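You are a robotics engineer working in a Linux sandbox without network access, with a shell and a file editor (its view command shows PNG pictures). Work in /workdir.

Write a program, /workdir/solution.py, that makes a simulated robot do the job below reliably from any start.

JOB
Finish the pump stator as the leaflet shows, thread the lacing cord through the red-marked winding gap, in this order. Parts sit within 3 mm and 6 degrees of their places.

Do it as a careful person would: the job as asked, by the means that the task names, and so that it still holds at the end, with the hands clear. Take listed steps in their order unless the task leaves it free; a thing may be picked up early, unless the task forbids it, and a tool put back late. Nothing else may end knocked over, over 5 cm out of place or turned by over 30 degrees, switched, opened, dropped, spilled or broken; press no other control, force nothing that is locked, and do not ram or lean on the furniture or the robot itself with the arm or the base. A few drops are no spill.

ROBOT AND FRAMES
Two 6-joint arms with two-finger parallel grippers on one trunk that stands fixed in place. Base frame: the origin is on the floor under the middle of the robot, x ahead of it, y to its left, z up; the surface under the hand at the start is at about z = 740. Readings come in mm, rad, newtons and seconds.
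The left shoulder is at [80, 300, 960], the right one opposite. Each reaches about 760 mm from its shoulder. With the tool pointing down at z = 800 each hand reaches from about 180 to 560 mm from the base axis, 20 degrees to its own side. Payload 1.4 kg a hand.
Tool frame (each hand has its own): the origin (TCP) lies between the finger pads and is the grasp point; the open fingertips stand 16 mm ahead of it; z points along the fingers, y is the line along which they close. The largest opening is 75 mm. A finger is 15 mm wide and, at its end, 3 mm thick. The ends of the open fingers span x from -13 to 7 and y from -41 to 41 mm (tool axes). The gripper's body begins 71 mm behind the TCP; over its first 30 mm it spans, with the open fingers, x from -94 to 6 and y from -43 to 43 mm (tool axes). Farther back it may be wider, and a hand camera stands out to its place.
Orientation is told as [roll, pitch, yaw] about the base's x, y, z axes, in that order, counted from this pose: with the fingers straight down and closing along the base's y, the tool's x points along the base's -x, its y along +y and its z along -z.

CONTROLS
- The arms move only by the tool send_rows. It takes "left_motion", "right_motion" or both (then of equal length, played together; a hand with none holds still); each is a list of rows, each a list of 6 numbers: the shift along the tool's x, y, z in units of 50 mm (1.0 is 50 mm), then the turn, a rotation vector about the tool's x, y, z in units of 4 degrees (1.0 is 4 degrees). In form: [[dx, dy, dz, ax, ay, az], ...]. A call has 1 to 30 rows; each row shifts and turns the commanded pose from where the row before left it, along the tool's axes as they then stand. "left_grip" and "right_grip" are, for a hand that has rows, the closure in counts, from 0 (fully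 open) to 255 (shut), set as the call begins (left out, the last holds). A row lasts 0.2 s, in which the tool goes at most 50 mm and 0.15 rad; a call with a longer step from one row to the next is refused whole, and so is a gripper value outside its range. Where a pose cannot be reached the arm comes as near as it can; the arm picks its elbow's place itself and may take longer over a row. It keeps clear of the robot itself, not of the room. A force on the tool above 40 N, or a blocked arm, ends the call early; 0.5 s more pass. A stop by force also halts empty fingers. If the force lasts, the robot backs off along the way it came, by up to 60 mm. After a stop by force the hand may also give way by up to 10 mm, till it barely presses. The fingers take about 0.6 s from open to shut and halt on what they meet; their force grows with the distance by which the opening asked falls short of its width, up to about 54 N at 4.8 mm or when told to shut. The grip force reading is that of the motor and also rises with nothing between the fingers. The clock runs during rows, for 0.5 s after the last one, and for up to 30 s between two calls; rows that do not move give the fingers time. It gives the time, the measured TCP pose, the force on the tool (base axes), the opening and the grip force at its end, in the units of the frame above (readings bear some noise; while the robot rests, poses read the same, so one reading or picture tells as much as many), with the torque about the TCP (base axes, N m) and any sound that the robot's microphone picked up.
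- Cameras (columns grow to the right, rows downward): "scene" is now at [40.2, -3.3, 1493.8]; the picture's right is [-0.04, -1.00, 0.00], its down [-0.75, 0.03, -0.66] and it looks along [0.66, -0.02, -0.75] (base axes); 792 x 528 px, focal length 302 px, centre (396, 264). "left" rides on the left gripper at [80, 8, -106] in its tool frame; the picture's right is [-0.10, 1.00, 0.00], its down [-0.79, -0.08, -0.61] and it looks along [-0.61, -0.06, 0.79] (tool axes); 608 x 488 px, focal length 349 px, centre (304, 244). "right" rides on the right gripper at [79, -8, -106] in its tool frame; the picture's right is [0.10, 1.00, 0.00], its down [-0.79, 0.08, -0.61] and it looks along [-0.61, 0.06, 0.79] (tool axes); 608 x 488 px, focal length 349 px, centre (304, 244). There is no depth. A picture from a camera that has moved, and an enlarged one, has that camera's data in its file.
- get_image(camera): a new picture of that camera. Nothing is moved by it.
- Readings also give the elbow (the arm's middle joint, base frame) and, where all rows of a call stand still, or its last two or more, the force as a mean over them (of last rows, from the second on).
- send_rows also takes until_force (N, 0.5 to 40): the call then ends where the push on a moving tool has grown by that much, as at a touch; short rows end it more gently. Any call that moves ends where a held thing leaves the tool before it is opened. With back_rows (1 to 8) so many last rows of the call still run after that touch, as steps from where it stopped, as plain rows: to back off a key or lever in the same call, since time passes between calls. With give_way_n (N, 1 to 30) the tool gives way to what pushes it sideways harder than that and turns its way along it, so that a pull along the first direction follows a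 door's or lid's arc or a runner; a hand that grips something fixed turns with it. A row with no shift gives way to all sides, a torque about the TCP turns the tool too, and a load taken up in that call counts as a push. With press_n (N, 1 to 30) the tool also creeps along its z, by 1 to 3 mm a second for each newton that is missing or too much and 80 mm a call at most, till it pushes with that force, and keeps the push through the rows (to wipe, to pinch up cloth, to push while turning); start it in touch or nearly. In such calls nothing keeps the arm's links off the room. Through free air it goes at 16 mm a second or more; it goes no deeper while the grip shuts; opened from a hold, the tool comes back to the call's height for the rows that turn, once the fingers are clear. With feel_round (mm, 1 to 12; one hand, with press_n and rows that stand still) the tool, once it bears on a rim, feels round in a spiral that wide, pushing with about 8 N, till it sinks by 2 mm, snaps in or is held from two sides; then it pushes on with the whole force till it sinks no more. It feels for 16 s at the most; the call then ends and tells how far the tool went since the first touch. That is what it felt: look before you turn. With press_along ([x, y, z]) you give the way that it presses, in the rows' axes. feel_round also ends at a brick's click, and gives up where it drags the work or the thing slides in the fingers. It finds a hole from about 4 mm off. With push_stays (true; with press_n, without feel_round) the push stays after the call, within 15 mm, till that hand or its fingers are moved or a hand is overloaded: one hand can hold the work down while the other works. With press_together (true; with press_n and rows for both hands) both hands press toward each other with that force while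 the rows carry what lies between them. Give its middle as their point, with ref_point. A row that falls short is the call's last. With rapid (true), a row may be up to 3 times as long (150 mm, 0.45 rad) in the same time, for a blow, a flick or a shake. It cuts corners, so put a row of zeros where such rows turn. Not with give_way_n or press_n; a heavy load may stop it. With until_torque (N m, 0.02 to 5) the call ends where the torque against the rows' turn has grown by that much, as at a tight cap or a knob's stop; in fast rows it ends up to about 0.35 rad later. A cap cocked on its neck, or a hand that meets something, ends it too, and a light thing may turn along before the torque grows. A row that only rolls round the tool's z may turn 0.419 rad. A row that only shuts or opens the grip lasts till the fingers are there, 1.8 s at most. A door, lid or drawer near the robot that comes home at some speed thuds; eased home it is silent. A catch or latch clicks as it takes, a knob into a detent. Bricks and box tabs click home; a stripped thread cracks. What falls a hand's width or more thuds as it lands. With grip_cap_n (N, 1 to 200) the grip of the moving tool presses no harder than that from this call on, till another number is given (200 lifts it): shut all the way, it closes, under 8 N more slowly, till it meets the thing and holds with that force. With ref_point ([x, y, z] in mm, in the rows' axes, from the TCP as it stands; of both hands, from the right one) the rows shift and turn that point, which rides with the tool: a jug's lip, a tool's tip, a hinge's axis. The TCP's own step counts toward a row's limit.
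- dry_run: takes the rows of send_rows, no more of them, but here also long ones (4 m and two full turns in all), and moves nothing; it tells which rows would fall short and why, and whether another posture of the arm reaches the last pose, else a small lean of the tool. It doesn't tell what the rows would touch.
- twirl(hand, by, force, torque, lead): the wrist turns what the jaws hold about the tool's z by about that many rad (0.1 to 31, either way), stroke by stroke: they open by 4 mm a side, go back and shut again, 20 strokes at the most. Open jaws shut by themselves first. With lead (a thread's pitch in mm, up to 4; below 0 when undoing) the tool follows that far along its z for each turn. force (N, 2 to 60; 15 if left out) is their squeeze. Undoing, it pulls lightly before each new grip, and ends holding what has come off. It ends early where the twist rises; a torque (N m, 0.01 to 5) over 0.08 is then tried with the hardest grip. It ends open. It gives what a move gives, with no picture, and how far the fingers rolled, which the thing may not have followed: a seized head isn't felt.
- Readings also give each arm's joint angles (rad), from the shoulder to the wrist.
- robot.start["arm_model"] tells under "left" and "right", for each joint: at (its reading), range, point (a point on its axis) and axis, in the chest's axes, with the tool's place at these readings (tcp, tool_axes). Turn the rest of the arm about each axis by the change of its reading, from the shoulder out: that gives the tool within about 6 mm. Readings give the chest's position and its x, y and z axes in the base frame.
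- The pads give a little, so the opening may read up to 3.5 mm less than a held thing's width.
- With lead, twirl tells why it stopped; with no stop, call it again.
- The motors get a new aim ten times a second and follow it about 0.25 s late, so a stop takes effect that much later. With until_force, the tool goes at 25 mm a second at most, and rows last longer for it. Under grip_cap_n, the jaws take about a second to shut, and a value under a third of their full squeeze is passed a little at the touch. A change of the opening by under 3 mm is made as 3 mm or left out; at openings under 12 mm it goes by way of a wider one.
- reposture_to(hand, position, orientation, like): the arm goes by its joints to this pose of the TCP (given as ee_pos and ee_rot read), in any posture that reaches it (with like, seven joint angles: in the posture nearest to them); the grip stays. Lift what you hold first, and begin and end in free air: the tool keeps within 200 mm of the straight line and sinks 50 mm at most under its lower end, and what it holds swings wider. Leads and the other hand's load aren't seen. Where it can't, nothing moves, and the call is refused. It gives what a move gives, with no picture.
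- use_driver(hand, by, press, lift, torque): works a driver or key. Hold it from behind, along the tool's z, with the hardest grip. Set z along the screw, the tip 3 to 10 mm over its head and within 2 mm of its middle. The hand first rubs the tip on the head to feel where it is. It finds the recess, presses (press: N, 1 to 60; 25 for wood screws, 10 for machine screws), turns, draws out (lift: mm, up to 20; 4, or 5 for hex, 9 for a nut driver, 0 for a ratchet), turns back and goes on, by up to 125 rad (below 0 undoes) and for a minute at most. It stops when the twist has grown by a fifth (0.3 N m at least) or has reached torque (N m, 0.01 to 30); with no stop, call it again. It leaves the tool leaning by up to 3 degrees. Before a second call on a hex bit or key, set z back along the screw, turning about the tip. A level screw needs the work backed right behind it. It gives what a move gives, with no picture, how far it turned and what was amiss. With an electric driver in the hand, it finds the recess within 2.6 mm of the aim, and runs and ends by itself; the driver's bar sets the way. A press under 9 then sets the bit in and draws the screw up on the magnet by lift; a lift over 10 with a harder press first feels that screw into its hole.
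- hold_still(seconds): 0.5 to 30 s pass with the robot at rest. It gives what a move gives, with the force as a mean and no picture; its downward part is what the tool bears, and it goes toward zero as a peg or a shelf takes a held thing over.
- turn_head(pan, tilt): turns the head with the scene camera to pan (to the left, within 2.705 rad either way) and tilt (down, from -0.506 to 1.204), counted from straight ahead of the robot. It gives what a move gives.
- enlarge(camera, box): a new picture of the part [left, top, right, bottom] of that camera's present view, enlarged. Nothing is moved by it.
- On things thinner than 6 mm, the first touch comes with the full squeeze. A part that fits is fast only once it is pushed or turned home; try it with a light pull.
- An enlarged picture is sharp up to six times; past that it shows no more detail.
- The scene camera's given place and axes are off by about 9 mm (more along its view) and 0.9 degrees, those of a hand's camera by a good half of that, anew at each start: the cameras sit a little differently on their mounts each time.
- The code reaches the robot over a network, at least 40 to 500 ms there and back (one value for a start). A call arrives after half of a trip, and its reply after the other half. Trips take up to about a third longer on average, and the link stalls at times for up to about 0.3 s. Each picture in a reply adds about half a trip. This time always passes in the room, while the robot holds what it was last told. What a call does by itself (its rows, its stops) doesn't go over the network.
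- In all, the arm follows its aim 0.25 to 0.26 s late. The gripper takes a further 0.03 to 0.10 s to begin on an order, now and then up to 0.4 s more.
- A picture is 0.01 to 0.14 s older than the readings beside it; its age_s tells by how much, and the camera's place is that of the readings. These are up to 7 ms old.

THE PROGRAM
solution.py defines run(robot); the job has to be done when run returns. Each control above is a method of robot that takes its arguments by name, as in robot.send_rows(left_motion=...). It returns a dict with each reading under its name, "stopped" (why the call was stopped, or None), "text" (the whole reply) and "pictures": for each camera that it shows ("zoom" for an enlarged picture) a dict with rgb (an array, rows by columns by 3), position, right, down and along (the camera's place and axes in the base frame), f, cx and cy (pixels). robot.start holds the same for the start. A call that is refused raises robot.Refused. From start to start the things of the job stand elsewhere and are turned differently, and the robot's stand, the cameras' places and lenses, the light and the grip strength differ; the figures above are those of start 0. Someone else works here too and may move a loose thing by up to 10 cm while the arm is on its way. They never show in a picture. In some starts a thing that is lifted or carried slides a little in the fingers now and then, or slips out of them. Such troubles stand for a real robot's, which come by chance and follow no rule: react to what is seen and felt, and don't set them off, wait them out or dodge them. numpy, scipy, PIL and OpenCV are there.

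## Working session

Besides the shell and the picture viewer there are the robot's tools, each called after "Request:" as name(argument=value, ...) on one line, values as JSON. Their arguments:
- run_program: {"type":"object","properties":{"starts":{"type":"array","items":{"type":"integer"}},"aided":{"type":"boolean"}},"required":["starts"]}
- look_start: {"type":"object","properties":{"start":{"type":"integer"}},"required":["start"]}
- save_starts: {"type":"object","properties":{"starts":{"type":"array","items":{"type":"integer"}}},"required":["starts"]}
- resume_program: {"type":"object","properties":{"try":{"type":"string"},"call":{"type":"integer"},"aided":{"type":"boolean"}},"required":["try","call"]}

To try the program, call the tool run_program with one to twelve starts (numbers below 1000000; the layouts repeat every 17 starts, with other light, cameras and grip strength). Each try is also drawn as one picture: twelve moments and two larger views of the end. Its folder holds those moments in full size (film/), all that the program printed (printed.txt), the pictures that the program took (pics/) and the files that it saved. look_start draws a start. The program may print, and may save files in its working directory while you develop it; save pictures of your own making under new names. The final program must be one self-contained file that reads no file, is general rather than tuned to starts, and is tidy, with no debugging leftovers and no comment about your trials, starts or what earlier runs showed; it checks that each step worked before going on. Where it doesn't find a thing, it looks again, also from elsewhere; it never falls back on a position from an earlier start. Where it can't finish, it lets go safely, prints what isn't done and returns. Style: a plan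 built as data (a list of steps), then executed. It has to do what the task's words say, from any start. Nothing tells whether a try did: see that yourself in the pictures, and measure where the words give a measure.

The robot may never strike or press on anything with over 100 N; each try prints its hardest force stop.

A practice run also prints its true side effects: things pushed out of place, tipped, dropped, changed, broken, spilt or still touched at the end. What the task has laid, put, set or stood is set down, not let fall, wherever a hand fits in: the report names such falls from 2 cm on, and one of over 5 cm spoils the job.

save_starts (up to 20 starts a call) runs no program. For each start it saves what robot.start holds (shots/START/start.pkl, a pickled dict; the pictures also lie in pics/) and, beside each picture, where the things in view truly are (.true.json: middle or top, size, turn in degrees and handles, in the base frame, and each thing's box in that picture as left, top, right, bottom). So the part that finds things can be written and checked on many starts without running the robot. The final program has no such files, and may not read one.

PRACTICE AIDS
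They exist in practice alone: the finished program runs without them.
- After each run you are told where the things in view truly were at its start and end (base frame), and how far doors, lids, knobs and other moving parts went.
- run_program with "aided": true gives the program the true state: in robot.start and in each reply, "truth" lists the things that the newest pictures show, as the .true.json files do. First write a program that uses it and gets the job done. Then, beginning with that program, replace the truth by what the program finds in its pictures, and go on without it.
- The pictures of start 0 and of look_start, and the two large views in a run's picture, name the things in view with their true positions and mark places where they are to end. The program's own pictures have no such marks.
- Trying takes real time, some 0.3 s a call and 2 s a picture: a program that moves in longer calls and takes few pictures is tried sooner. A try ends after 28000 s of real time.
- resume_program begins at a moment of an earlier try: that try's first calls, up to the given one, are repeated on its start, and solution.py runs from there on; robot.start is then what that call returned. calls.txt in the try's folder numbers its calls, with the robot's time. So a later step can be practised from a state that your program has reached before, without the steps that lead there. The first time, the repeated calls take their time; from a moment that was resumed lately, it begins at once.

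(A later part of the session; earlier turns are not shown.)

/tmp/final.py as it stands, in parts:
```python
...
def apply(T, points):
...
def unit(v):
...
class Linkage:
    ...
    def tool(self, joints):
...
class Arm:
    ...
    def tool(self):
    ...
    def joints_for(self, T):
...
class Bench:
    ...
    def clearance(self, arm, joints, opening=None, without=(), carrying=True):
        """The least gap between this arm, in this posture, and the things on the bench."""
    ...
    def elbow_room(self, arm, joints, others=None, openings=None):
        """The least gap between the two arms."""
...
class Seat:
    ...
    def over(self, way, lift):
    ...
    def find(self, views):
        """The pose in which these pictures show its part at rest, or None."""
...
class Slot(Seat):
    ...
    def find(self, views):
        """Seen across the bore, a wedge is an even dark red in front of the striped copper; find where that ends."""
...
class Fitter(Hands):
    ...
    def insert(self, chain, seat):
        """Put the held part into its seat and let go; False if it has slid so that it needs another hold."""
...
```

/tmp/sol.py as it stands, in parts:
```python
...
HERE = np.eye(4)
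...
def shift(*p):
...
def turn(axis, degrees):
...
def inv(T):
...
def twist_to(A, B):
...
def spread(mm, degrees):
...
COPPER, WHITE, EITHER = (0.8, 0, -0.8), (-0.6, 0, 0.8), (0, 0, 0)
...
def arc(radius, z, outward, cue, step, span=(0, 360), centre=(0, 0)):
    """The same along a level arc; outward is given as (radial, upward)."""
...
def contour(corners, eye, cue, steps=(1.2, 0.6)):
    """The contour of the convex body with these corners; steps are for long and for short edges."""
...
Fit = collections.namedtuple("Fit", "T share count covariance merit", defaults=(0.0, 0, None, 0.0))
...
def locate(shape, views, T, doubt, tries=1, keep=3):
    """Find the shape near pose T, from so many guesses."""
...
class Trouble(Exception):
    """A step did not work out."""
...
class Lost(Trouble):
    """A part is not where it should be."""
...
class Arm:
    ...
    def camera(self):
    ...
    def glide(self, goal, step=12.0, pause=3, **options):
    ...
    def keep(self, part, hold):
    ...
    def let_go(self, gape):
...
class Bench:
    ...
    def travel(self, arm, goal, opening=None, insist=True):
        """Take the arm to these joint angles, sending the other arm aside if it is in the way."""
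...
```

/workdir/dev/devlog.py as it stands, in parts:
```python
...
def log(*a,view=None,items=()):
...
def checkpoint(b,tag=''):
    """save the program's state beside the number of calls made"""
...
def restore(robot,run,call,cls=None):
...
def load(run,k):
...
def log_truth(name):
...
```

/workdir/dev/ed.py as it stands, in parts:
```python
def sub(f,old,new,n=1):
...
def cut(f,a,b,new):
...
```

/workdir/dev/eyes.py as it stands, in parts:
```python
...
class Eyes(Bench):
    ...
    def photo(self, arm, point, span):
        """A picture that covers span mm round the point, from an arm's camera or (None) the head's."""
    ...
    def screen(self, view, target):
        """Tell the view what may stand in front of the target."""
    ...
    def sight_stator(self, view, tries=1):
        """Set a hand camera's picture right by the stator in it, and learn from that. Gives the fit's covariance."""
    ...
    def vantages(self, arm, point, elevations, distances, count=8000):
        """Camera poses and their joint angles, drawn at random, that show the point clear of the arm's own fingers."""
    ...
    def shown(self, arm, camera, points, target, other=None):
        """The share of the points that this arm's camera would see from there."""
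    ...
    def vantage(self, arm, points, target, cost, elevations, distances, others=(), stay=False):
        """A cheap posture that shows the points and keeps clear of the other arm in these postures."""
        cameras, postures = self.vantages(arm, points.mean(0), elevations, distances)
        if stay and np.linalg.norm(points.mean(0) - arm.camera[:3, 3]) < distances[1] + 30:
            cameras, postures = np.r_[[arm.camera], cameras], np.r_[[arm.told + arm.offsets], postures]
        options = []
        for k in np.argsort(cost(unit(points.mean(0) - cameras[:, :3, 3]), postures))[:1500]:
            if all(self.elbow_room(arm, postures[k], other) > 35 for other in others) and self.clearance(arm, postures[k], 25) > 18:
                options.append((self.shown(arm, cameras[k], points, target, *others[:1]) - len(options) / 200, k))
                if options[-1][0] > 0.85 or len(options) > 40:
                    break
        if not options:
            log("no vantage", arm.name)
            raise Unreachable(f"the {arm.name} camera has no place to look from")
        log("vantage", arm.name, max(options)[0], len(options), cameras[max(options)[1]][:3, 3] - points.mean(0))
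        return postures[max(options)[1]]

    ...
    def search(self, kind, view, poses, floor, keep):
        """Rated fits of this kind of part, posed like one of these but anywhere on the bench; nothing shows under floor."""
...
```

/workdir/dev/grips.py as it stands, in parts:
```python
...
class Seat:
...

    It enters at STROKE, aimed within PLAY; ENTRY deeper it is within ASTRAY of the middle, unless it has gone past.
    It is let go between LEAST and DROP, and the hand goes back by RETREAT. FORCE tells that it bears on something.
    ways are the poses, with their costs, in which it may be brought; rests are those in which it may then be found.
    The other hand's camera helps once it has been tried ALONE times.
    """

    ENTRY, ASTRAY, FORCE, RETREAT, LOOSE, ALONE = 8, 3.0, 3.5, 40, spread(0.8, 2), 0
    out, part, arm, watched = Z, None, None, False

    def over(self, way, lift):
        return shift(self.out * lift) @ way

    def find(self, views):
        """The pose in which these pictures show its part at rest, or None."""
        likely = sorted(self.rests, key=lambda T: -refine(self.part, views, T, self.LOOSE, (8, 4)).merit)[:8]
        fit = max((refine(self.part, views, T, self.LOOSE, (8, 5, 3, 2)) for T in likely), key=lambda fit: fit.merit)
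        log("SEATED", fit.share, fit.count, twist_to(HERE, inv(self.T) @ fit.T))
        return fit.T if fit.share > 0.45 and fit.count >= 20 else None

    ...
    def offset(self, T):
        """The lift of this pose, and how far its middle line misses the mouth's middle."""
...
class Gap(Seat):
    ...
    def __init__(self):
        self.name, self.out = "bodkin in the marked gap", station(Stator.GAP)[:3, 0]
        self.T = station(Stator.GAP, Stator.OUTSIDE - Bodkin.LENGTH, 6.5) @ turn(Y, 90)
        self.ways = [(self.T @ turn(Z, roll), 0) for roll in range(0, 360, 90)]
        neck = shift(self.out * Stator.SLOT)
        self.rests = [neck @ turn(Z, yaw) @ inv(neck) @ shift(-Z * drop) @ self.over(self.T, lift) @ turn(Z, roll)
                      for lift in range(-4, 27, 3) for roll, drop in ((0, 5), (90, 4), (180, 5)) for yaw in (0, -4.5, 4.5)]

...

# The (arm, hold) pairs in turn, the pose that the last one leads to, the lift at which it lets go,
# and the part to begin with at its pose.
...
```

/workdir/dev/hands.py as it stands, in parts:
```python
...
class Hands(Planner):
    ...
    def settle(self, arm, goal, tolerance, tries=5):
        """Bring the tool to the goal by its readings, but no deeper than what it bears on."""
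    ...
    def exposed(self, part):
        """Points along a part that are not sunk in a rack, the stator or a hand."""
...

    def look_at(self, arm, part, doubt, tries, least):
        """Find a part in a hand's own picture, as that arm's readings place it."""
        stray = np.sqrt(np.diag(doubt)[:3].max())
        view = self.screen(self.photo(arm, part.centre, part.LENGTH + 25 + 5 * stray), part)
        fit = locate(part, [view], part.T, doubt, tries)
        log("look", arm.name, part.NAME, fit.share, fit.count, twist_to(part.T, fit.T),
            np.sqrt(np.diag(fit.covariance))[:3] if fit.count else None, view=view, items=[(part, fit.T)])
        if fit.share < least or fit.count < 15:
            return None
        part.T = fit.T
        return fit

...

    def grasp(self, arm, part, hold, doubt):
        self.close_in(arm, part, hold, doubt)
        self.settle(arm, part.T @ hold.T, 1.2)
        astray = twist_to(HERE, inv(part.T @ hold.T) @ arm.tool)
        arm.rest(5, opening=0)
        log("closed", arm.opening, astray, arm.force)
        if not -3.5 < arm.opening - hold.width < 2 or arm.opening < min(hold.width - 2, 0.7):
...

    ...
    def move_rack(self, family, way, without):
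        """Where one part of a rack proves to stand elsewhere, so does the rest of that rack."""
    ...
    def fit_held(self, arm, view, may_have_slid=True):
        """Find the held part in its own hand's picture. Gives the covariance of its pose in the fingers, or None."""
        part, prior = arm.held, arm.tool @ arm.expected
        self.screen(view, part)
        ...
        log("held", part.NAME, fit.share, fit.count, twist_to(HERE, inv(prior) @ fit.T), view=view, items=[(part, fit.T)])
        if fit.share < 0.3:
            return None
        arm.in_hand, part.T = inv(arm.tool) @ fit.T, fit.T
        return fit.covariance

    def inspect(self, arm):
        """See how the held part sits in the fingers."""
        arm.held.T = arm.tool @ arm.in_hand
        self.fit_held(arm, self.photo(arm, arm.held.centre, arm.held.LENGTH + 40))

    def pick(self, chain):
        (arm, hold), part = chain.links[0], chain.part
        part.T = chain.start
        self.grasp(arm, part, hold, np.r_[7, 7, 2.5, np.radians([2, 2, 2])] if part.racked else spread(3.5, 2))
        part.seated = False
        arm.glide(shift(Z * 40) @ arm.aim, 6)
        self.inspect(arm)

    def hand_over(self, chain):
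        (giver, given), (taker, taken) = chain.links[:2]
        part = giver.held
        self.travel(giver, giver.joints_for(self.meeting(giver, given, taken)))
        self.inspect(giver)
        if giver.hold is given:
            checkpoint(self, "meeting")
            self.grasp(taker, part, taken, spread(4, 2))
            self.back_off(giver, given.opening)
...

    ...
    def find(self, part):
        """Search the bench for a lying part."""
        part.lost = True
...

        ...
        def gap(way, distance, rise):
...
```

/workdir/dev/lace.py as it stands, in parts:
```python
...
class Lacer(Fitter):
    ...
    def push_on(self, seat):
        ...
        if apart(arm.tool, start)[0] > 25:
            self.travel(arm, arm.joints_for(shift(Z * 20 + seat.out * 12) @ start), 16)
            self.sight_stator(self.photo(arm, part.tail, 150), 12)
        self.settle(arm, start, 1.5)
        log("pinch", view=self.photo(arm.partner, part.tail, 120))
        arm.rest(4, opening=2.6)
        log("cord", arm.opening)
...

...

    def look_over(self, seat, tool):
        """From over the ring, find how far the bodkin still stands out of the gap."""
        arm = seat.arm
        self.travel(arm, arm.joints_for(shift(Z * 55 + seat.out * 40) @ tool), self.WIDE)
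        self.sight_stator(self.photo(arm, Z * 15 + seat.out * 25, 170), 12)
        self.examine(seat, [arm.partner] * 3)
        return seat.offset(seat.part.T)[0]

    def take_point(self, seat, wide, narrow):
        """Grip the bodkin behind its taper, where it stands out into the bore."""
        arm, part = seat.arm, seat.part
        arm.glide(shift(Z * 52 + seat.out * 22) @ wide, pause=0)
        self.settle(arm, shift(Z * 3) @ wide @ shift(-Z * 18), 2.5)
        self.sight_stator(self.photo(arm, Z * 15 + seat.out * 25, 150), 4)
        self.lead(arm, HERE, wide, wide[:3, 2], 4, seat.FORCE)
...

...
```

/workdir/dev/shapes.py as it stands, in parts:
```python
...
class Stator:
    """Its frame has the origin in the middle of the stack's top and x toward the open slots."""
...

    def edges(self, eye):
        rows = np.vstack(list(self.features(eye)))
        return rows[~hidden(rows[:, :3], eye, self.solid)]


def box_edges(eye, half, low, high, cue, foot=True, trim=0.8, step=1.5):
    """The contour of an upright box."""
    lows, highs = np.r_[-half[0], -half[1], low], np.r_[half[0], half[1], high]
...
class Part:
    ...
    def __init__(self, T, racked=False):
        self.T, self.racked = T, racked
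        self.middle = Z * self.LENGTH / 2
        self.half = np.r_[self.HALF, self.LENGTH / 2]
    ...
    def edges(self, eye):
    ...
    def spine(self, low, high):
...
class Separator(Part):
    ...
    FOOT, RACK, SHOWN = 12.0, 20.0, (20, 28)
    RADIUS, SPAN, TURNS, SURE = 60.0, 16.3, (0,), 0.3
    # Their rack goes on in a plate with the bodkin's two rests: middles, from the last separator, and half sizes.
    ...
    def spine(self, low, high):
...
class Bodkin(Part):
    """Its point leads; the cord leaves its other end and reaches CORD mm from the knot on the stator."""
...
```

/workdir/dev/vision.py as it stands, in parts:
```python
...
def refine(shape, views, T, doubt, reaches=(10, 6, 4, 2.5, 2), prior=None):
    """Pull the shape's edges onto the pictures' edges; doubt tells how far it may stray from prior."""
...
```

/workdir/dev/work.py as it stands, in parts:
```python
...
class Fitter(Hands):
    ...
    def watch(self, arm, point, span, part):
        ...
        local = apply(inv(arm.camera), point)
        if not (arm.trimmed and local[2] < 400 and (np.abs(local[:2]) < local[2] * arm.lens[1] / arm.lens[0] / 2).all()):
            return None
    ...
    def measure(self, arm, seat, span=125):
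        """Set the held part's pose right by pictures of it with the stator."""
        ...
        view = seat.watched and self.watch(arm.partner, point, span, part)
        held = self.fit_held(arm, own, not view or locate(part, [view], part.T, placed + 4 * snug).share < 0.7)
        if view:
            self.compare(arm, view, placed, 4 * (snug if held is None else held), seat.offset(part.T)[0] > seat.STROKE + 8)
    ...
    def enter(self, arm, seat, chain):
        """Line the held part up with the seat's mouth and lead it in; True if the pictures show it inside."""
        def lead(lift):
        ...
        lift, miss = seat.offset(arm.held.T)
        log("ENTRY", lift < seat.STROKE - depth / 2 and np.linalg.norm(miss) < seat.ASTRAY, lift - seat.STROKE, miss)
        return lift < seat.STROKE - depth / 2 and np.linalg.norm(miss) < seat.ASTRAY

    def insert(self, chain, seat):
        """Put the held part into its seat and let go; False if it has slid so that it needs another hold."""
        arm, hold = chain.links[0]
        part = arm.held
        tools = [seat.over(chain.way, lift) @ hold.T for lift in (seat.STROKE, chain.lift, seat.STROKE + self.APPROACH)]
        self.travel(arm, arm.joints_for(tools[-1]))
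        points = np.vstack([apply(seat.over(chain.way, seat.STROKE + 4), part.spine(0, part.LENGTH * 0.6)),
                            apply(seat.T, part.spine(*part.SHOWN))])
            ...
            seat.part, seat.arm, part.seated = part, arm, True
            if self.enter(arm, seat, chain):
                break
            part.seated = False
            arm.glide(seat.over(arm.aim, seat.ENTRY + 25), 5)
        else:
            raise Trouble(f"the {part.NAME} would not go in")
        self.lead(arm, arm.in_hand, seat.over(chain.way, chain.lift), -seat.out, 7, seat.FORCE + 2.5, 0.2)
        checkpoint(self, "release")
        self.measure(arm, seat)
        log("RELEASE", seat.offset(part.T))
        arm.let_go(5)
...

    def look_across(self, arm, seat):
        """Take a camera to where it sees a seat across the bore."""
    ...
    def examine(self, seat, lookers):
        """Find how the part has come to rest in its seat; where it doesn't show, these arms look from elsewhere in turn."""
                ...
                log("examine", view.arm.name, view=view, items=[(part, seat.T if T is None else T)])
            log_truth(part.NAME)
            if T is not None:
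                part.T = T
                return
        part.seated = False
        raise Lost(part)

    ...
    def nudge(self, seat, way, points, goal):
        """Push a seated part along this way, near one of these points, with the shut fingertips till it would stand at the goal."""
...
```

```bash
cd /workdir/dev; cat > /tmp/vt.py <<'EOF'
import sys,time,numpy as np
sys.path.insert(0,'/workdir/dev')
import devlog,builtins; devlog.STATE['offline']=True
from job import *
from multiprocessing import Pool
builtins.log=lambda *a,**k:None
def one(c):
    run,cp=c
    job=devlog.restore(None,run,cp,Job); seat=job.steps[job.index].arguments[0]; arm=job.holder; part=arm.held
    chain=job.chain(seat,[part],arm); hold=arm.hold
    tools=[seat.over(chain.way,lift)@hold.T for lift in (seat.STROKE,chain.lift,seat.STROKE+40)]
    points=np.vstack([apply(seat.over(chain.way,seat.STROKE+4),part.spine(0,part.LENGTH*0.6)),apply(seat.T,part.spine(*part.SHOWN))])
    w=arm.partner; own=unit(points.mean(0)-(tools[0]@arm.mount)[:3,3]); others=[arm.joints_for(t) for t in tools]+[arm.joints]
    def cost(s,p): return np.abs(p-w.joints).max(1)+10*np.maximum(np.abs(s@own)-0.5,0)
    out=[f'{run} {cp} {seat.name} {arm.name} own {own.round(2)}']
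    for el,di in(((15,60),(220,320)),((5,70),(220,320)),((15,60),(300,400)),((5,70),(300,400)),((0,75),(380,480))):
        cams,post=job.vantages(w,points.mean(0),el,di)
        r=np.array([min(job.elbow_room(w,p,o) for o in others) for p in post[:150]]); cl=np.array([job.clearance(w,p,25) for p in post[:150]])
        t=time.time()
        try:
            p=job.vantage(w,points,part,cost,el,di,others); cam=w.linkage.tool(p)@w.mount; s=points.mean(0)-cam[:3,3]
            res=f'shown {job.shown(w,cam,points,part,others[0]):.2f} dist {np.linalg.norm(s):.0f} alike {unit(s)@own:.2f} el {np.degrees(np.arcsin(-unit(s)[2])):.0f}'
        except Unreachable: res='none'
        out.append(f'   {el} {di} n {len(post)} room {np.mean(r>35):.2f} clear {np.mean(cl>18):.2f} both {np.mean((r>35)&(cl>18)):.2f} {res} {time.time()-t:.0f}s')
    return '\n'.join(out)
with Pool(4) as P:
    for o in P.map(one,[('028_start135',529),('025_start57',149),('025_start67',644),('028_start124',404),('025_start58',427),('025_start54',572)]): print(o)
EOF
time ./py /tmp/vt.py
```

```text
028_start135 529 blue sleeve on its lead left own [ 0.86  0.33 -0.38]
   (15, 60) (220, 320) n 689 room 0.00 clear 0.99 both 0.00 none 2s
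   (5, 70) (220, 320) n 611 room 0.00 clear 0.98 both 0.00 none 2s
   (15, 60) (300, 400) n 590 room 0.13 clear 1.00 both 0.13 shown 0.42 dist 383 alike 0.51 el 18 1s
   (5, 70) (300, 400) n 508 room 0.19 clear 0.98 both 0.17 shown 0.42 dist 349 alike 0.49 el 8 1s
   (0, 75) (380, 480) n 368 room 0.65 clear 1.00 both 0.65 shown 0.42 dist 436 alike 0.48 el 12 1s
025_start57 149 slot wedge at 33.75 degrees left own [ 0.83  0.48 -0.29]
   (15, 60) (220, 320) n 806 room 0.00 clear 0.89 both 0.00 none 3s
   (5, 70) (220, 320) n 755 room 0.00 clear 0.90 both 0.00 none 2s
   (15, 60) (300, 400) n 839 room 0.03 clear 1.00 both 0.03 shown 1.00 dist 363 alike 0.71 el 25 0s
   (5, 70) (300, 400) n 746 room 0.09 clear 0.98 both 0.09 shown 1.00 dist 393 alike 0.70 el 41 1s
   (0, 75) (380, 480) n 580 room 0.27 clear 1.00 both 0.27 shown 1.00 dist 441 alike 0.57 el 34 0s
025_start67 644 bodkin in the marked gap left own [ 0.71  0.7  -0.08]
   (15, 60) (220, 320) n 1279 room 0.00 clear 0.99 both 0.00 none 4s
   (5, 70) (220, 320) n 1160 room 0.00 clear 0.97 both 0.00 none 4s
   (15, 60) (300, 400) n 977 room 0.01 clear 0.99 both 0.00 shown 0.70 dist 397 alike 0.52 el 39 2s
   (5, 70) (300, 400) n 871 room 0.00 clear 0.98 both 0.00 shown 0.80 dist 387 alike 0.78 el 8 2s
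   (0, 75) (380, 480) n 466 room 0.07 clear 0.99 both 0.05 shown 0.85 dist 424 alike 0.51 el 45 1s
028_start124 404 phase separator at -67.5 degrees right own [ 0.87  0.38 -0.32]
   (15, 60) (220, 320) n 974 room 0.00 clear 0.87 both 0.00 shown 0.85 dist 316 alike -0.02 el 17 0s
   (5, 70) (220, 320) n 965 room 0.00 clear 0.87 both 0.00 shown 0.96 dist 315 alike 0.36 el 19 0s
   (15, 60) (300, 400) n 991 room 0.19 clear 1.00 both 0.19 shown 0.94 dist 392 alike 0.39 el 33 0s
   (5, 70) (300, 400) n 916 room 0.25 clear 1.00 both 0.25 shown 0.94 dist 391 alike 0.07 el 27 0s
   (0, 75) (380, 480) n 590 room 0.62 clear 1.00 both 0.62 shown 0.96 dist 403 alike 0.24 el 22 0s
025_start58 427 red sleeve on its lead left own [ 0.78  0.54 -0.32]
   (15, 60) (220, 320) n 505 room 0.00 clear 0.96 both 0.00 none 2s
   (5, 70) (220, 320) n 614 room 0.01 clear 0.93 both 0.00 none 2s
   (15, 60) (300, 400) n 560 room 0.03 clear 0.99 both 0.03 shown 0.42 dist 395 alike 0.63 el 22 1s
   (5, 70) (300, 400) n 588 room 0.07 clear 0.96 both 0.05 shown 0.42 dist 354 alike 0.48 el 9 2s
   (0, 75) (380, 480) n 407 room 0.51 clear 0.98 both 0.49 shown 0.42 dist 454 alike 0.50 el 10 1s
025_start54 572 phase separator at -67.5 degrees left own [0.99 0.13 0.09]
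   (15, 60) (220, 320) n 934 room 0.00 clear 0.99 both 0.00 none 2s
   (5, 70) (220, 320) n 881 room 0.00 clear 0.99 both 0.00 none 1s
   (15, 60) (300, 400) n 917 room 0.00 clear 1.00 both 0.00 shown 0.93 dist 375 alike 0.34 el 19 0s
   (5, 70) (300, 400) n 823 room 0.03 clear 1.00 both 0.03 shown 0.93 dist 368 alike 0.18 el 21 0s
   (0, 75) (380, 480) n 597 room 0.20 clear 1.00 both 0.20 shown 0.91 dist 460 alike 0.45 el 15 0s
real	0m39.908s
user	1m14.540s
sys	0m0.162s
```

```bash
cd /workdir/dev; cat ed.py; cat > /tmp/e1.py <<'EOF'
import sys; sys.path.insert(0,'/workdir/dev')
from ed import *
sub('shapes.py','RADIUS, SPAN, TURNS, SURE = 60.0, 16.3, (0,), 0.3','RADIUS, SPAN, TURNS, SURE = 60.0, 16.3, (0,), 0.38')
sub('shapes.py','''    def edges(self, eye):
        return contour(self.CORNERS, eye, self.CUE, (1.5, 0.3))
''','''    def edges(self, eye):
        """Its contour, and the near half of the rim that faces the eye."""
        toward = np.degrees(np.arctan2(eye[1], eye[0]))
        rims = [arc(3.45, z, (0, way), EITHER, 0.3, (toward - 50, toward + 50))
                for z, way in ((0.15, -1), (self.LENGTH - 0.15, 1)) if way * unit(eye - Z * z)[2] > 0.3]
        return np.vstack([contour(self.CORNERS, eye, self.CUE, (1.5, 0.3)), *rims])
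''')
sub('shapes.py','''        self.T, self.racked = T, racked
        self.middle''','''        self.T, self.home, self.racked = T, T, racked
        self.middle''')
# vantage
sub('eyes.py','''        """A cheap posture that shows the points and keeps clear of the other arm in these postures."""''',
'''        """A cheap posture that shows the points and keeps clear of the other arm in these postures, from farther off if need be."""''')
sub('eyes.py','''        if not options:
            log("no vantage", arm.name)
''','''        if not options and distances[1] < 350:
            return self.vantage(arm, points, target, cost, elevations, (distances[1], distances[1] + 150), others, stay)
        if not options:
            log("no vantage", arm.name)
''')
sub('work.py','arm.trimmed and local[2] < 400 and','arm.trimmed and local[2] < 510 and')
# looking at parts
cut('hands.py','    def look_at(self','    def grasp(self','''    def look_at(self, arm, part, doubt, tries, wider=None):
        """Find a part in a hand's own picture, as that arm's readings place it; a poor fit is tried again with the wider doubt."""
        stray = np.sqrt(np.diag(doubt)[:3].max())
        view = self.screen(self.photo(arm, part.centre, part.LENGTH + 25 + 5 * stray), part)
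        fit = locate(part, [view], part.T, doubt, tries)
        if fit.share < 0.7 and wider is not None:
            other = locate(part, [view], part.T, wider, 8)
            log("  wide", fit.share, "->", other.share, other.count, twist_to(part.T, other.T))
            fit = other if other.share > max(fit.share + 0.15, 0.75) else fit
        log("look", arm.name, part.NAME, fit.share, fit.count, twist_to(part.T, fit.T),
            np.sqrt(np.diag(fit.covariance))[:3] if fit.count else None, view=view, items=[(part, fit.T)])
        return fit if fit.count >= 15 else Fit(part.T)

    def lookout(self, arm, part, tool, again):
        """A posture near this hold from which the part is seen from another side."""
        near = arm.joints_for(tool @ shift(-Z * self.BACK_OFF)) + self.chance.normal(0, 0.4 * again, 6)
        unwanted = np.array([unit(part.centre - (tool @ arm.mount)[:3, 3]), part.T[:3, 2]])
        others = [arm.partner.joints] if arm.partner.held else []
        alike = 0.8 if part.racked or others else 0.4

        def cost(sights, postures):
            return np.abs(postures - near) @ (2, 2, 1, 1, 1, 0.5) + 10 * np.maximum(np.abs(sights @ unwanted.T) - alike, 0).sum(1)

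        try:
            return self.vantage(arm, self.exposed(part), part, cost, (0 if others else 15, 70), (170, 240), others)
        except Unreachable:
            return arm.joints_for(tool @ shift(-Z * self.BACK_OFF))

    def make_out(self, arm, part, hold, doubt, opening, demands=(0.72, 0.62, 0.52, 0.45)):
        """Look at a part from one place after another till the best fit meets the demand; gives it with its sight line, or None."""
        sightings = []
        for again, demand in enumerate(demands):
            self.travel(arm, self.lookout(arm, part, part.T @ hold.T, again > 0), opening)
            fit = self.look_at(arm, part, np.diag(doubt ** 2) * (3 if again else 1), 24 if again else 8)
            sightings.append((fit, np.r_[unit(part.centre - arm.camera[:3, 3]), 0, 0, 0]))
            best = max(sightings, key=lambda sighting: sighting[0].share)
            if best[0].share > demand:
                return best
        return None

    def close_in(self, arm, part, hold, doubt):
        """Steer a hand to just short of its hold on a part, by its own pictures."""
        sighting = self.make_out(arm, part, hold, doubt, hold.opening)
        if not sighting:
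            raise Trouble(f"the {part.NAME} is not to be seen in the other hand") if arm.partner.held else Lost(part)
        fit, sight = sighting
        if part.racked and not arm.partner.held:
            family = next(family for family in self.racks if isinstance(part, family))
            self.move_rack(family, apply(fit.T, part.middle) - part.centre, part)
        part.T, doubt = fit.T, fit.covariance + 3 * self.DRIFT
        self.travel(arm, arm.joints_for(part.T @ hold.T @ shift(-Z * self.BACK_OFF)))
        self.settle(arm, part.T @ hold.T @ shift(-Z * 14), 2.5)
        fit = self.look_at(arm, part, doubt, 3, doubt + np.outer(sight, sight) * 6 ** 2)
        if fit.share > 0.4:
            part.T = fit.T

''')
sub('hands.py','''        """Find the held part in its own hand's picture. Gives the covariance of its pose in the fingers, or None."""''',
'''        """Find the held part in its own hand's picture; a fit that is too poor has no covariance."""''')
sub('hands.py','''        if fit.share < 0.3:
            return None
        arm.in_hand, part.T = inv(arm.tool) @ fit.T, fit.T
        return fit.covariance
''','''        if fit.share < 0.3:
            return Fit(part.T)
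        arm.in_hand, part.T = inv(arm.tool) @ fit.T, fit.T
        return fit
''')
sub('hands.py','''        self.fit_held(arm, self.photo(arm, arm.held.centre, arm.held.LENGTH + 40))
''','''        return self.fit_held(arm, self.photo(arm, arm.held.centre, arm.held.LENGTH + 40))
''')
cut('hands.py','    def pick(self','    def hand_over(self','''    def pick(self, chain):
        """Take a part up. The opening can't tell that a sheet is held, so where that doesn't show, its place has to be empty."""
        (arm, hold), part = chain.links[0], chain.part
        doubt = np.r_[7, 7, 3.2, np.radians([2, 2, 2])] if part.racked else spread(3.5, 2)
        part.T = part.home = chain.start
        self.grasp(arm, part, hold, doubt)
        part.home, part.seated = part.T, False
        arm.glide(shift(Z * 40) @ arm.aim, 6)
        if self.inspect(arm).share < 0.6 and hold.width < 2:
            part.T = part.home
            if self.make_out(arm, part, hold, doubt, None, (0.72,)):
                arm.held = None
                raise Trouble(f"the fingers missed the {part.NAME}")
            part.T = arm.tool @ arm.in_hand

''')
sub('hands.py','''        """Search the bench for a lying part."""''','''        """Search the bench for a lying part; one that lies nowhere may still stand in its rack."""''')
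sub('hands.py','''                log_truth(part.NAME)
                return
        raise Lost(part)
''','''                log_truth(part.NAME)
                return
        if not part.racked:
            raise Lost(part)
        part.T, part.lost = part.home, False
''')
sub('work.py','''        held = self.fit_held(arm, own, not view or locate(part, [view], part.T, placed + 4 * snug).share < 0.7)
''','''        held = self.fit_held(arm, own, not view or locate(part, [view], part.T, placed + 4 * snug).share < 0.7).covariance
''')
# entering
sub('work.py','''        log("ENTRY", lift < seat.STROKE - depth / 2 and np.linalg.norm(miss) < seat.ASTRAY, lift - seat.STROKE, miss)
        return lift < seat.STROKE - depth / 2 and np.linalg.norm(miss) < seat.ASTRAY
''','''        log("ENTRY", lift < seat.STROKE - depth / 2 and np.linalg.norm(miss) < seat.ASTRAY, lift - seat.STROKE, miss)
        if lift > seat.STROKE - depth / 2 or np.linalg.norm(miss) > seat.ASTRAY:
            return False
        self.lead(arm, arm.in_hand, seat.over(chain.way, chain.lift), -seat.out, 7, seat.FORCE + 2.5, 0.2)
        checkpoint(self, "release")
        self.measure(arm, seat)
        seat.released = max(seat.offset(arm.held.T)[0], 0)
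        log("RELEASE", seat.released < min(seat.STROKE - 0.7 * depth, chain.lift + 14), seat.offset(arm.held.T))
        return seat.released < min(seat.STROKE - 0.7 * depth, chain.lift + 14)
''')
cut('work.py','''            if self.enter(arm, seat, chain):''','''    def look_across''','''            if self.enter(arm, seat, chain):
                arm.let_go(5)
                arm.glide(seat.over(arm.aim, seat.RETREAT), 6)
                return True
            part.seated, seat.released = False, np.inf
            arm.glide(seat.over(arm.aim, seat.STROKE + 25 - min(seat.offset(part.T)[0], seat.STROKE - seat.ENTRY)), 5)
            arm.keep(part, arm.hold)
        raise Trouble(f"the {part.NAME} would not go in")

''')
sub('grips.py','''    out, part, arm, watched = Z, None, None, False
''','''    out, part, arm, watched, released = Z, None, None, False, np.inf
''')
sub('grips.py','''        """The pose in which these pictures show its part at rest, or None."""
        likely = sorted(self.rests, key=''','''        """The pose in which these pictures show its part at rest, no farther out than where it was let go, or None."""
        rests = [T for T in self.rests if self.offset(T)[0] < self.released + 4]
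        likely = sorted(rests, key=''')
cut('grips.py','''        neck = shift(self.out * Stator.SLOT)''','''# The (arm, hold) pairs''','''        self.aside, neck = np.cross(Z, self.out), shift(self.out * Stator.SLOT)
        self.rests = [neck @ turn(Z, yaw) @ inv(neck) @ shift(-Z * drop) @ self.over(self.T, lift) @ turn(Z, roll)
                      for lift in range(-4, 27, 3) for roll, drop in ((0, 5), (90, 4), (180, 5)) for yaw in (0, -4.5, 4.5)]
        # Its point may also ride on one of the wedges beside the gap.
        self.rests += [shift(self.aside * side * 5.5 + Z * 11.5) @ neck @ turn(Z, -side * yaw) @ turn(self.aside, pitch)
                       @ inv(neck) @ shift(-Z * 6.5) @ self.over(self.T, lift)
                       for side in (-1, 1) for yaw in (-4, 3, 10) for pitch in (18, 21.5) for lift in range(-3, 10, 3)]

    def remedy(self, part):
        if part.T[2, 3] < Stator.WEDGE_TOP:
            return None
        side = np.sign(part.centre @ self.aside)
        return -side * self.aside, apply(part.T, part.spine(6, 15)), shift(-side * self.aside * 11) @ part.T


''')
sub('lace.py','''            self.travel(arm, arm.joints_for(shift(Z * 20 + seat.out * 12) @ start), 16)
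            self.sight_stator(self.photo(arm, part.tail, 150), 12)
        self.settle(arm, start, 1.5)
''','''            self.travel(arm, arm.joints_for(shift(Z * 20 + seat.out * 12) @ start), 16)
            self.sight_stator(self.photo(arm, part.tail, 150), 12)
        self.settle(arm, seat.over(start, 11), 2)
        self.lead(arm, HERE, start, -seat.out, 3, seat.FORCE)
''')
sub('lace.py','''        self.examine(seat, [arm.partner] * 3)
        return''','''        self.examine(seat, [arm.partner] * 3)
        if seat.remedy(seat.part):
            self.nudge(seat, *seat.remedy(seat.part))
            self.fit(seat)
            self.travel(arm, arm.joints_for(shift(Z * 55 + seat.out * 40) @ tool), self.WIDE)
        return''')
EOF
python3 /tmp/e1.py && ./py build.py /tmp/sol.py
```

```text
def sub(f,old,new,n=1):
    s=open(f).read(); assert s.count(old)>=1,(f,old); open(f,'w').write(s.replace(old,new,n))
def cut(f,a,b,new):
    s=open(f).read(); i=s.index(a); j=s.index(b,i) if b else len(s); open(f,'w').write(s[:i]+new+s[j:])
unused beside in outline
unused reaches in best_fit
unused dx in slopes_of
unused dy in slopes_of
unused toward in edges
unused x in favour
unused y in favour
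unused rim in balls
unused middle in balls
unused half in balls
unused outward in __init__
unused twist in straight
unused away in standing
unused first in survey
unused lift in find
unused neck in __init__
unused ways in chain
unused hold in carry_out
unused point in examine
unused leading in fingering
unused tilt in bore_poses
unused tools in bore_poses
unused pitch in drawing_way
never used: []
self.? : []
long lines: [] lines 2498
```

```bash
cd /workdir/dev; cat > /tmp/e2.py <<'EOF'
import sys; sys.path.insert(0,'/workdir/dev')
from ed import *
cut('lace.py','    def look_over(self','    def take_point','''    def look_over(self, seat, tool):
        """From over the ring, find how far the bodkin still stands out of the gap; a point that rides on a wedge is pushed off."""
        arm = seat.arm
        for _ in range(5):
            self.travel(arm, arm.joints_for(shift(Z * 55 + seat.out * 40) @ tool), self.WIDE)
            self.sight_stator(self.photo(arm, Z * 15 + seat.out * 25, 170), 12)
            self.examine(seat, [arm.partner] * 3)
            push = seat.remedy(seat.part)
            if not push:
                return seat.offset(seat.part.T)[0]
            self.nudge(seat, *push)
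        raise Trouble("the bodkin's point stays on a wedge")

''')
EOF
python3 /tmp/e2.py; cat > /tmp/gt.py <<'EOF'
import sys,glob,re,time,numpy as np
sys.path.insert(0,'/workdir/dev')
import devlog,builtins; devlog.STATE['offline']=True
from job import *
from multiprocessing import Pool
builtins.log=lambda *a,**k:None
cases=[]
for f in sorted(glob.glob('/workdir/runs/02[58]*/log.txt')):
    txt=open(f).read(); L=txt[txt.find('===== 18'):].split('\n'); rel=np.inf
    for i,l in enumerate(L):
        if 'RELEASE' in l: rel=float(re.search(r'\(\(([-\d.]+)',l)[1])
        if ' SEATED ' in l:
            ks=[int(m[1]) for x in L[i+1:i+3] for m in [re.search(r'examine \w+ \[ov(\d+)',x)] if m]
            tr=[x.split('TRUTH')[1] for x in L[i+1:i+4] if 'TRUTH' in x]
            if ks: cases.append((f.split('/')[-2],ks,rel,l.split('SEATED')[1],tr[0] if tr else ''))
def one(c):
    run,ks,rel,old,tr=c; st=Stator(); st.wedged|=set(Stator.OPEN_SLOTS)
    g=Gap(); g.part=Bodkin(g.T); g.released=rel; views=[devlog.load(run,k) for k in ks]
    for v in views: v.screens=[st.solid]
    rests=[T for T in g.rests if g.offset(T)[0]<rel+4]; out=[]
    for sel in (lambda T:T[2,3]<11,lambda T:T[2,3]>11):
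        R=[T for T in rests if sel(T)]
        likely=sorted(R,key=lambda T:-refine(g.part,views,T,g.LOOSE,(8,4)).merit)[:8]
        fit=max((refine(g.part,views,T,g.LOOSE,(8,5,3,2)) for T in likely),key=lambda f:f.merit)
        out.append(f'{fit.merit:.2f} {fit.share:.2f} {fit.count} lift {g.offset(fit.T)[0]:.1f} side {apply(fit.T,Z*29)@g.aside:.1f}')
    return f'{run} {ks} old {old[:32]} | '+' | '.join(out)+' |'+tr
with Pool(4) as P:
    for o in P.imap(one,cases): print(o)
EOF
time ./py /tmp/gt.py
```

```text
025_start51 [446, 447] old  0.42 65 [ 4.72  2.81 13.2   2.7 | 0.37 0.34 68 lift 13.0 side 1.2 | 0.20 0.16 23 lift 11.6 side 4.9 | lbo a-133.6 r59.4 z1 t0 y-138 
025_start51 [451, 452] old  0.31 56 [  4.91   0.63  13.     | 0.30 0.33 64 lift 13.0 side 0.1 | 0.23 0.24 34 lift -2.2 side 5.4 | lbo a-133.6 r59.4 z1 t0 y-138 
025_start51 [456, 457] old  0.58 87 [ 5.09  2.55 13.61  2.1 | 0.53 0.58 87 lift 13.6 side 1.4 | 0.24 0.23 40 lift 10.2 side -2.9 | lbo a-133.6 r59.4 z1 t0 y-138 
025_start51 [464] old  0.75 51 [   5.02   -1.97   -3.5 | 0.67 0.75 51 lift -3.5 side 0.6 | 0.23 0.18 14 lift 7.7 side -6.6 | lbo a-133.1 r42.4 z1 t0 y-131 
025_start52 [609, 610] old  0.62 53 [ 3.95  0.86 10.63  0.7 | 0.30 0.33 67 lift 10.4 side -0.0 | 0.19 0.18 27 lift 4.6 side -5.5 | lbo a-135.0 r56.6 z2 t90 y-136 
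025_start52 [616] old  0.66 37 [ 3.99 -0.65  1.52 -2.7 | 0.55 0.66 37 lift 1.5 side 1.1 | 0.28 0.26 21 lift 4.5 side 5.1 | lbo a-131.6 r48.2 z2 t90 y-134 
025_start54 [502, 503] old  0.42 36 [ 4.91  0.28 20.46  1.7 | 0.36 0.38 58 lift 14.2 side -1.6 | 0.25 0.27 42 lift 7.4 side -4.4 | lbo a-135.6 r64.4 z1 t180 y-136 
025_start54 [507, 508] old  0.60 37 [ 5.   -0.26 19.53 -3.8 | 0.33 0.34 63 lift 17.9 side -0.9 | 0.27 0.29 38 lift 1.0 side -6.9 | lbo a-135.6 r64.4 z1 t180 y-136 
025_start54 [515, 516] old  0.66 96 [ 4.78 -1.6  16.19 -5.5 | 0.61 0.66 96 lift 16.2 side 1.2 | 0.24 0.25 37 lift 6.8 side 4.8 | lbo a-134.3 r61.5 z1 t180 y-129 
025_start54 [523, 524] old  0.67 83 [ 4.81 -2.09  8.51 -6.4 | 0.60 0.67 83 lift 8.5 side 1.2 | 0.24 0.21 25 lift 10.0 side -4.0 | lbo a-133.5 r53.8 z1 t180 y-128 
025_start54 [531, 532] old  0.80 108 [ 4.79  0.79 -1.57 -1. | 0.63 0.80 108 lift -1.6 side 1.6 | 0.25 0.24 39 lift 1.0 side 4.3 | lbo a-133.2 r43.9 z1 t180 y-133 
025_start55 [474, 475] old  0.66 93 [  4.85   1.33  12.31   | 0.40 0.44 98 lift 12.3 side 0.1 | 0.21 0.21 32 lift 5.6 side -5.6 | lbo a-135.0 r58.0 z1 t0 y-138 
025_start55 [482, 483] old  0.81 122 [   4.68    0.3    -2. | 0.68 0.81 122 lift -2.6 side 1.2 | 0.24 0.24 40 lift -0.4 side 4.3 | lbo a-133.2 r43.9 z1 t0 y-134 
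025_start57 [783, 784] old  0.65 43 [  4.98  -0.    20.13   | 0.31 0.37 54 lift 20.2 side 0.2 | 0.25 0.22 33 lift 6.1 side -5.5 | lbo a-134.4 r62.9 z1 t0 y-135 
025_start57 [791, 792] old  0.73 102 [   4.94    1.22   -2. | 0.62 0.73 102 lift -2.3 side 1.8 | 0.24 0.20 32 lift 1.4 side 4.7 | lbo a-133.2 r43.9 z1 t0 y-133 
025_start58 [343, 344] old  0.49 62 [   4.99    2.02   14.0 | 0.45 0.49 62 lift 14.0 side 1.1 | 0.25 0.26 31 lift -1.5 side 6.0 | lbo a-134.3 r60.1 z1 t0 y-138 
025_start58 [351, 352] old  0.72 88 [   4.82    2.03   -1.9 | 0.60 0.72 88 lift -1.9 side 0.9 | 0.22 0.21 32 lift 10.8 side 5.6 | lbo a-134.1 r44.6 z1 t0 y-137 
025_start67 [345] old  0.46 55 [ 4.49  1.    3.85  1.8 | 0.40 0.46 55 lift 3.8 side 0.1 | 0.30 0.35 18 lift 1.4 side -6.1 | lbo a-135.7 r61.5 z1 t0 y-136 
025_start67 [350] old  0.83 65 [  4.99   0.87   4.99   | 0.74 0.83 65 lift 5.0 side 0.4 | 0.27 0.27 21 lift 7.8 side 3.6 | lbo a-133.4 r50.9 z1 t0 y-137 
025_start67 [356] old  0.82 60 [   5.04    0.55   -2.1 | 0.73 0.82 60 lift -2.2 side 0.3 | 0.28 0.28 23 lift 1.0 side 5.7 | lbo a-134.1 r44.6 z1 t0 y-136 
028_start124 [328, 329] old  0.63 49 [ 4.99  0.17 20.22  1.4 | 0.29 0.32 49 lift 20.2 side -0.6 | 0.28 0.28 39 lift 10.0 side -4.3 | lbo a-135.0 r65.1 z1 t0 y-138 
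028_start124 [336, 337] old  0.73 98 [  4.84   0.79  12.62   | 0.65 0.73 98 lift 12.6 side 3.0 | 0.26 0.29 48 lift 1.6 side 4.3 | lbo a-132.9 r58.7 z1 t0 y-131 
028_start124 [344, 345] old  0.79 74 [   4.73    0.2    -2.2 | 0.71 0.79 74 lift -2.2 side 1.5 | 0.28 0.30 51 lift -0.8 side 3.7 | lbo a-133.2 r43.9 z1 t0 y-133 
028_start126 [380, 381] old  0.57 66 [   5.33    0.52   23.0 | 0.37 0.43 32 lift -3.1 side -2.1 | 0.34 0.33 40 lift -0.9 side -6.5 | lbo a-135.7 r57.3 z1 t0 y-135 
028_start126 [388, 389] old  0.17 25 [  5.     2.14  -3.96   | 0.21 0.17 25 lift -4.0 side -0.3 | 0.56 0.63 99 lift 1.7 side -6.1 | lbo a-143.1 r45.0 z11 t20 y-125 
028_start126 [393, 394] old  0.28 26 [ 5.   -3.86 -3.22 -7.3 | 0.22 0.22 30 lift -3.2 side -0.2 | 0.44 0.47 66 lift 1.0 side -6.1 | lbo a-143.1 r45.0 z11 t20 y-125 
028_start126 [398, 399] old  0.14 21 [  4.97   2.75  -3.97   | 0.20 0.14 21 lift -4.0 side 0.0 | 0.53 0.58 94 lift -0.7 side -7.3 | lbo a-143.1 r45.0 z11 t20 y-125 
028_start126 [403, 404] old  0.15 23 [  5.     2.08  -4.01   | 0.21 0.15 23 lift -4.0 side -0.3 | 0.61 0.71 111 lift 1.1 side -6.1 | lbo a-143.1 r45.0 z11 t20 y-125 
028_start128 [399, 400] old  0.45 58 [ 4.92  0.74 12.39  1.0 | 0.38 0.36 65 lift 12.4 side 0.2 | 0.25 0.25 33 lift 4.0 side 5.1 | lbo a-134.3 r58.7 z1 t0 y-137 
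028_start128 [404, 405] old  0.46 63 [   4.77    1.65   12.8 | 0.37 0.40 77 lift 13.5 side 0.8 | 0.28 0.29 36 lift 9.4 side -4.9 | lbo a-134.3 r58.7 z1 t0 y-137 
028_start128 [412, 413] old  0.85 58 [  5.01   0.4   -3.66   | 0.69 0.85 58 lift -3.7 side 0.8 | 0.24 0.23 32 lift 1.2 side -4.2 | lbo a-133.1 r42.4 z1 t0 y-136 
028_start129 [384, 385] old  0.46 46 [ 4.86 -1.72 13.22 -1.0 | 0.31 0.30 51 lift 10.2 side -0.7 | 0.28 0.25 32 lift -1.6 side -6.9 | lbo a-135.0 r56.6 z1 t0 y-137 
028_start129 [391] old  0.69 55 [   5.      1.04   -3.5 | 0.66 0.69 55 lift -3.5 side 1.3 | 0.31 0.28 22 lift 1.3 side -3.7 | lbo a-133.1 r42.4 z1 t0 y-135 
028_start130 [366, 367] old  0.72 71 [   5.34    1.42   12.5 | 0.41 0.44 85 lift 11.6 side -1.1 | 0.32 0.34 54 lift 10.2 side -5.0 | lbo a-136.4 r58.0 z1 t0 y-138 
028_start130 [373] old  0.76 57 [   4.96    1.29   -2.7 | 0.66 0.76 57 lift -2.7 side 1.4 | 0.31 0.35 28 lift 2.1 side -4.4 | lbo a-133.2 r43.9 z1 t0 y-136 
028_start131 [382, 383] old  0.52 66 [ 4.91  0.71 10.62 -0.3 | 0.35 0.38 82 lift 10.6 side 0.8 | 0.24 0.25 39 lift 4.3 side -4.6 | lbo a-134.3 r57.3 z1 t0 y-135 
028_start131 [390, 391] old  0.80 103 [ 4.85  1.96 -3.25 -0. | 0.70 0.80 103 lift -3.2 side 2.0 | 0.21 0.24 40 lift -0.1 side 5.6 | lbo a-133.1 r42.4 z1 t0 y-134 
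028_start132 [532, 533] old  0.55 66 [   5.1    -0.11   17.4 | 0.33 0.36 71 lift 16.7 side -0.8 | 0.18 0.18 25 lift 4.5 side 4.5 | lbo a-135.6 r62.9 z1 t0 y-136 
028_start132 [539] old  0.76 51 [  5.01  -1.64  -3.5    | 0.66 0.76 51 lift -3.5 side 0.6 | 0.26 0.23 19 lift -1.4 side 5.4 | lbo a-133.1 r42.4 z1 t0 y-133 
028_start133 [871, 872] old  0.82 88 [  4.95   1.58  12.09   | 0.35 0.37 72 lift 11.9 side -0.2 | 0.26 0.24 35 lift 2.1 side -6.8 | lbo a-135.0 r58.0 z1 t0 y-137 
028_start133 [878] old  0.78 53 [   4.96   -1.83   -2.5 | 0.68 0.78 53 lift -2.6 side 0.5 | 0.28 0.29 23 lift 1.5 side -6.0 | lbo a-133.2 r43.9 z1 t0 y-132 
028_start134 [379, 380] old  0.53 70 [  4.93   0.54  10.95   | 0.37 0.39 54 lift 11.4 side -0.7 | 0.21 0.20 31 lift 5.5 side -4.8 | lbo a-134.3 r57.3 z1 t0 y-137 
028_start134 [387, 388] old  0.66 71 [   4.84    0.29   -3.6 | 0.57 0.66 71 lift -3.6 side 2.2 | 0.19 0.15 25 lift -1.7 side 6.1 | lbo a-133.1 r42.4 z1 t0 y-131 
028_start135 [416, 417] old  0.49 75 [ 4.9   0.23 14.8   0.9 | 0.43 0.51 101 lift 14.9 side -0.3 | 0.20 0.19 30 lift 9.9 side 2.9 | lbo a-135.7 r61.5 z1 t180 y-136 
028_start135 [423] old  0.76 37 [ 5.02 -2.99 -3.46 -2.2 | 0.59 0.76 37 lift -3.5 side -1.9 | 0.32 0.36 29 lift 3.0 side 4.2 | lbo a-136.8 r45.3 z1 t180 y-133 
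real	0m56.855s
user	1m51.166s
sys	0m0.479s
```

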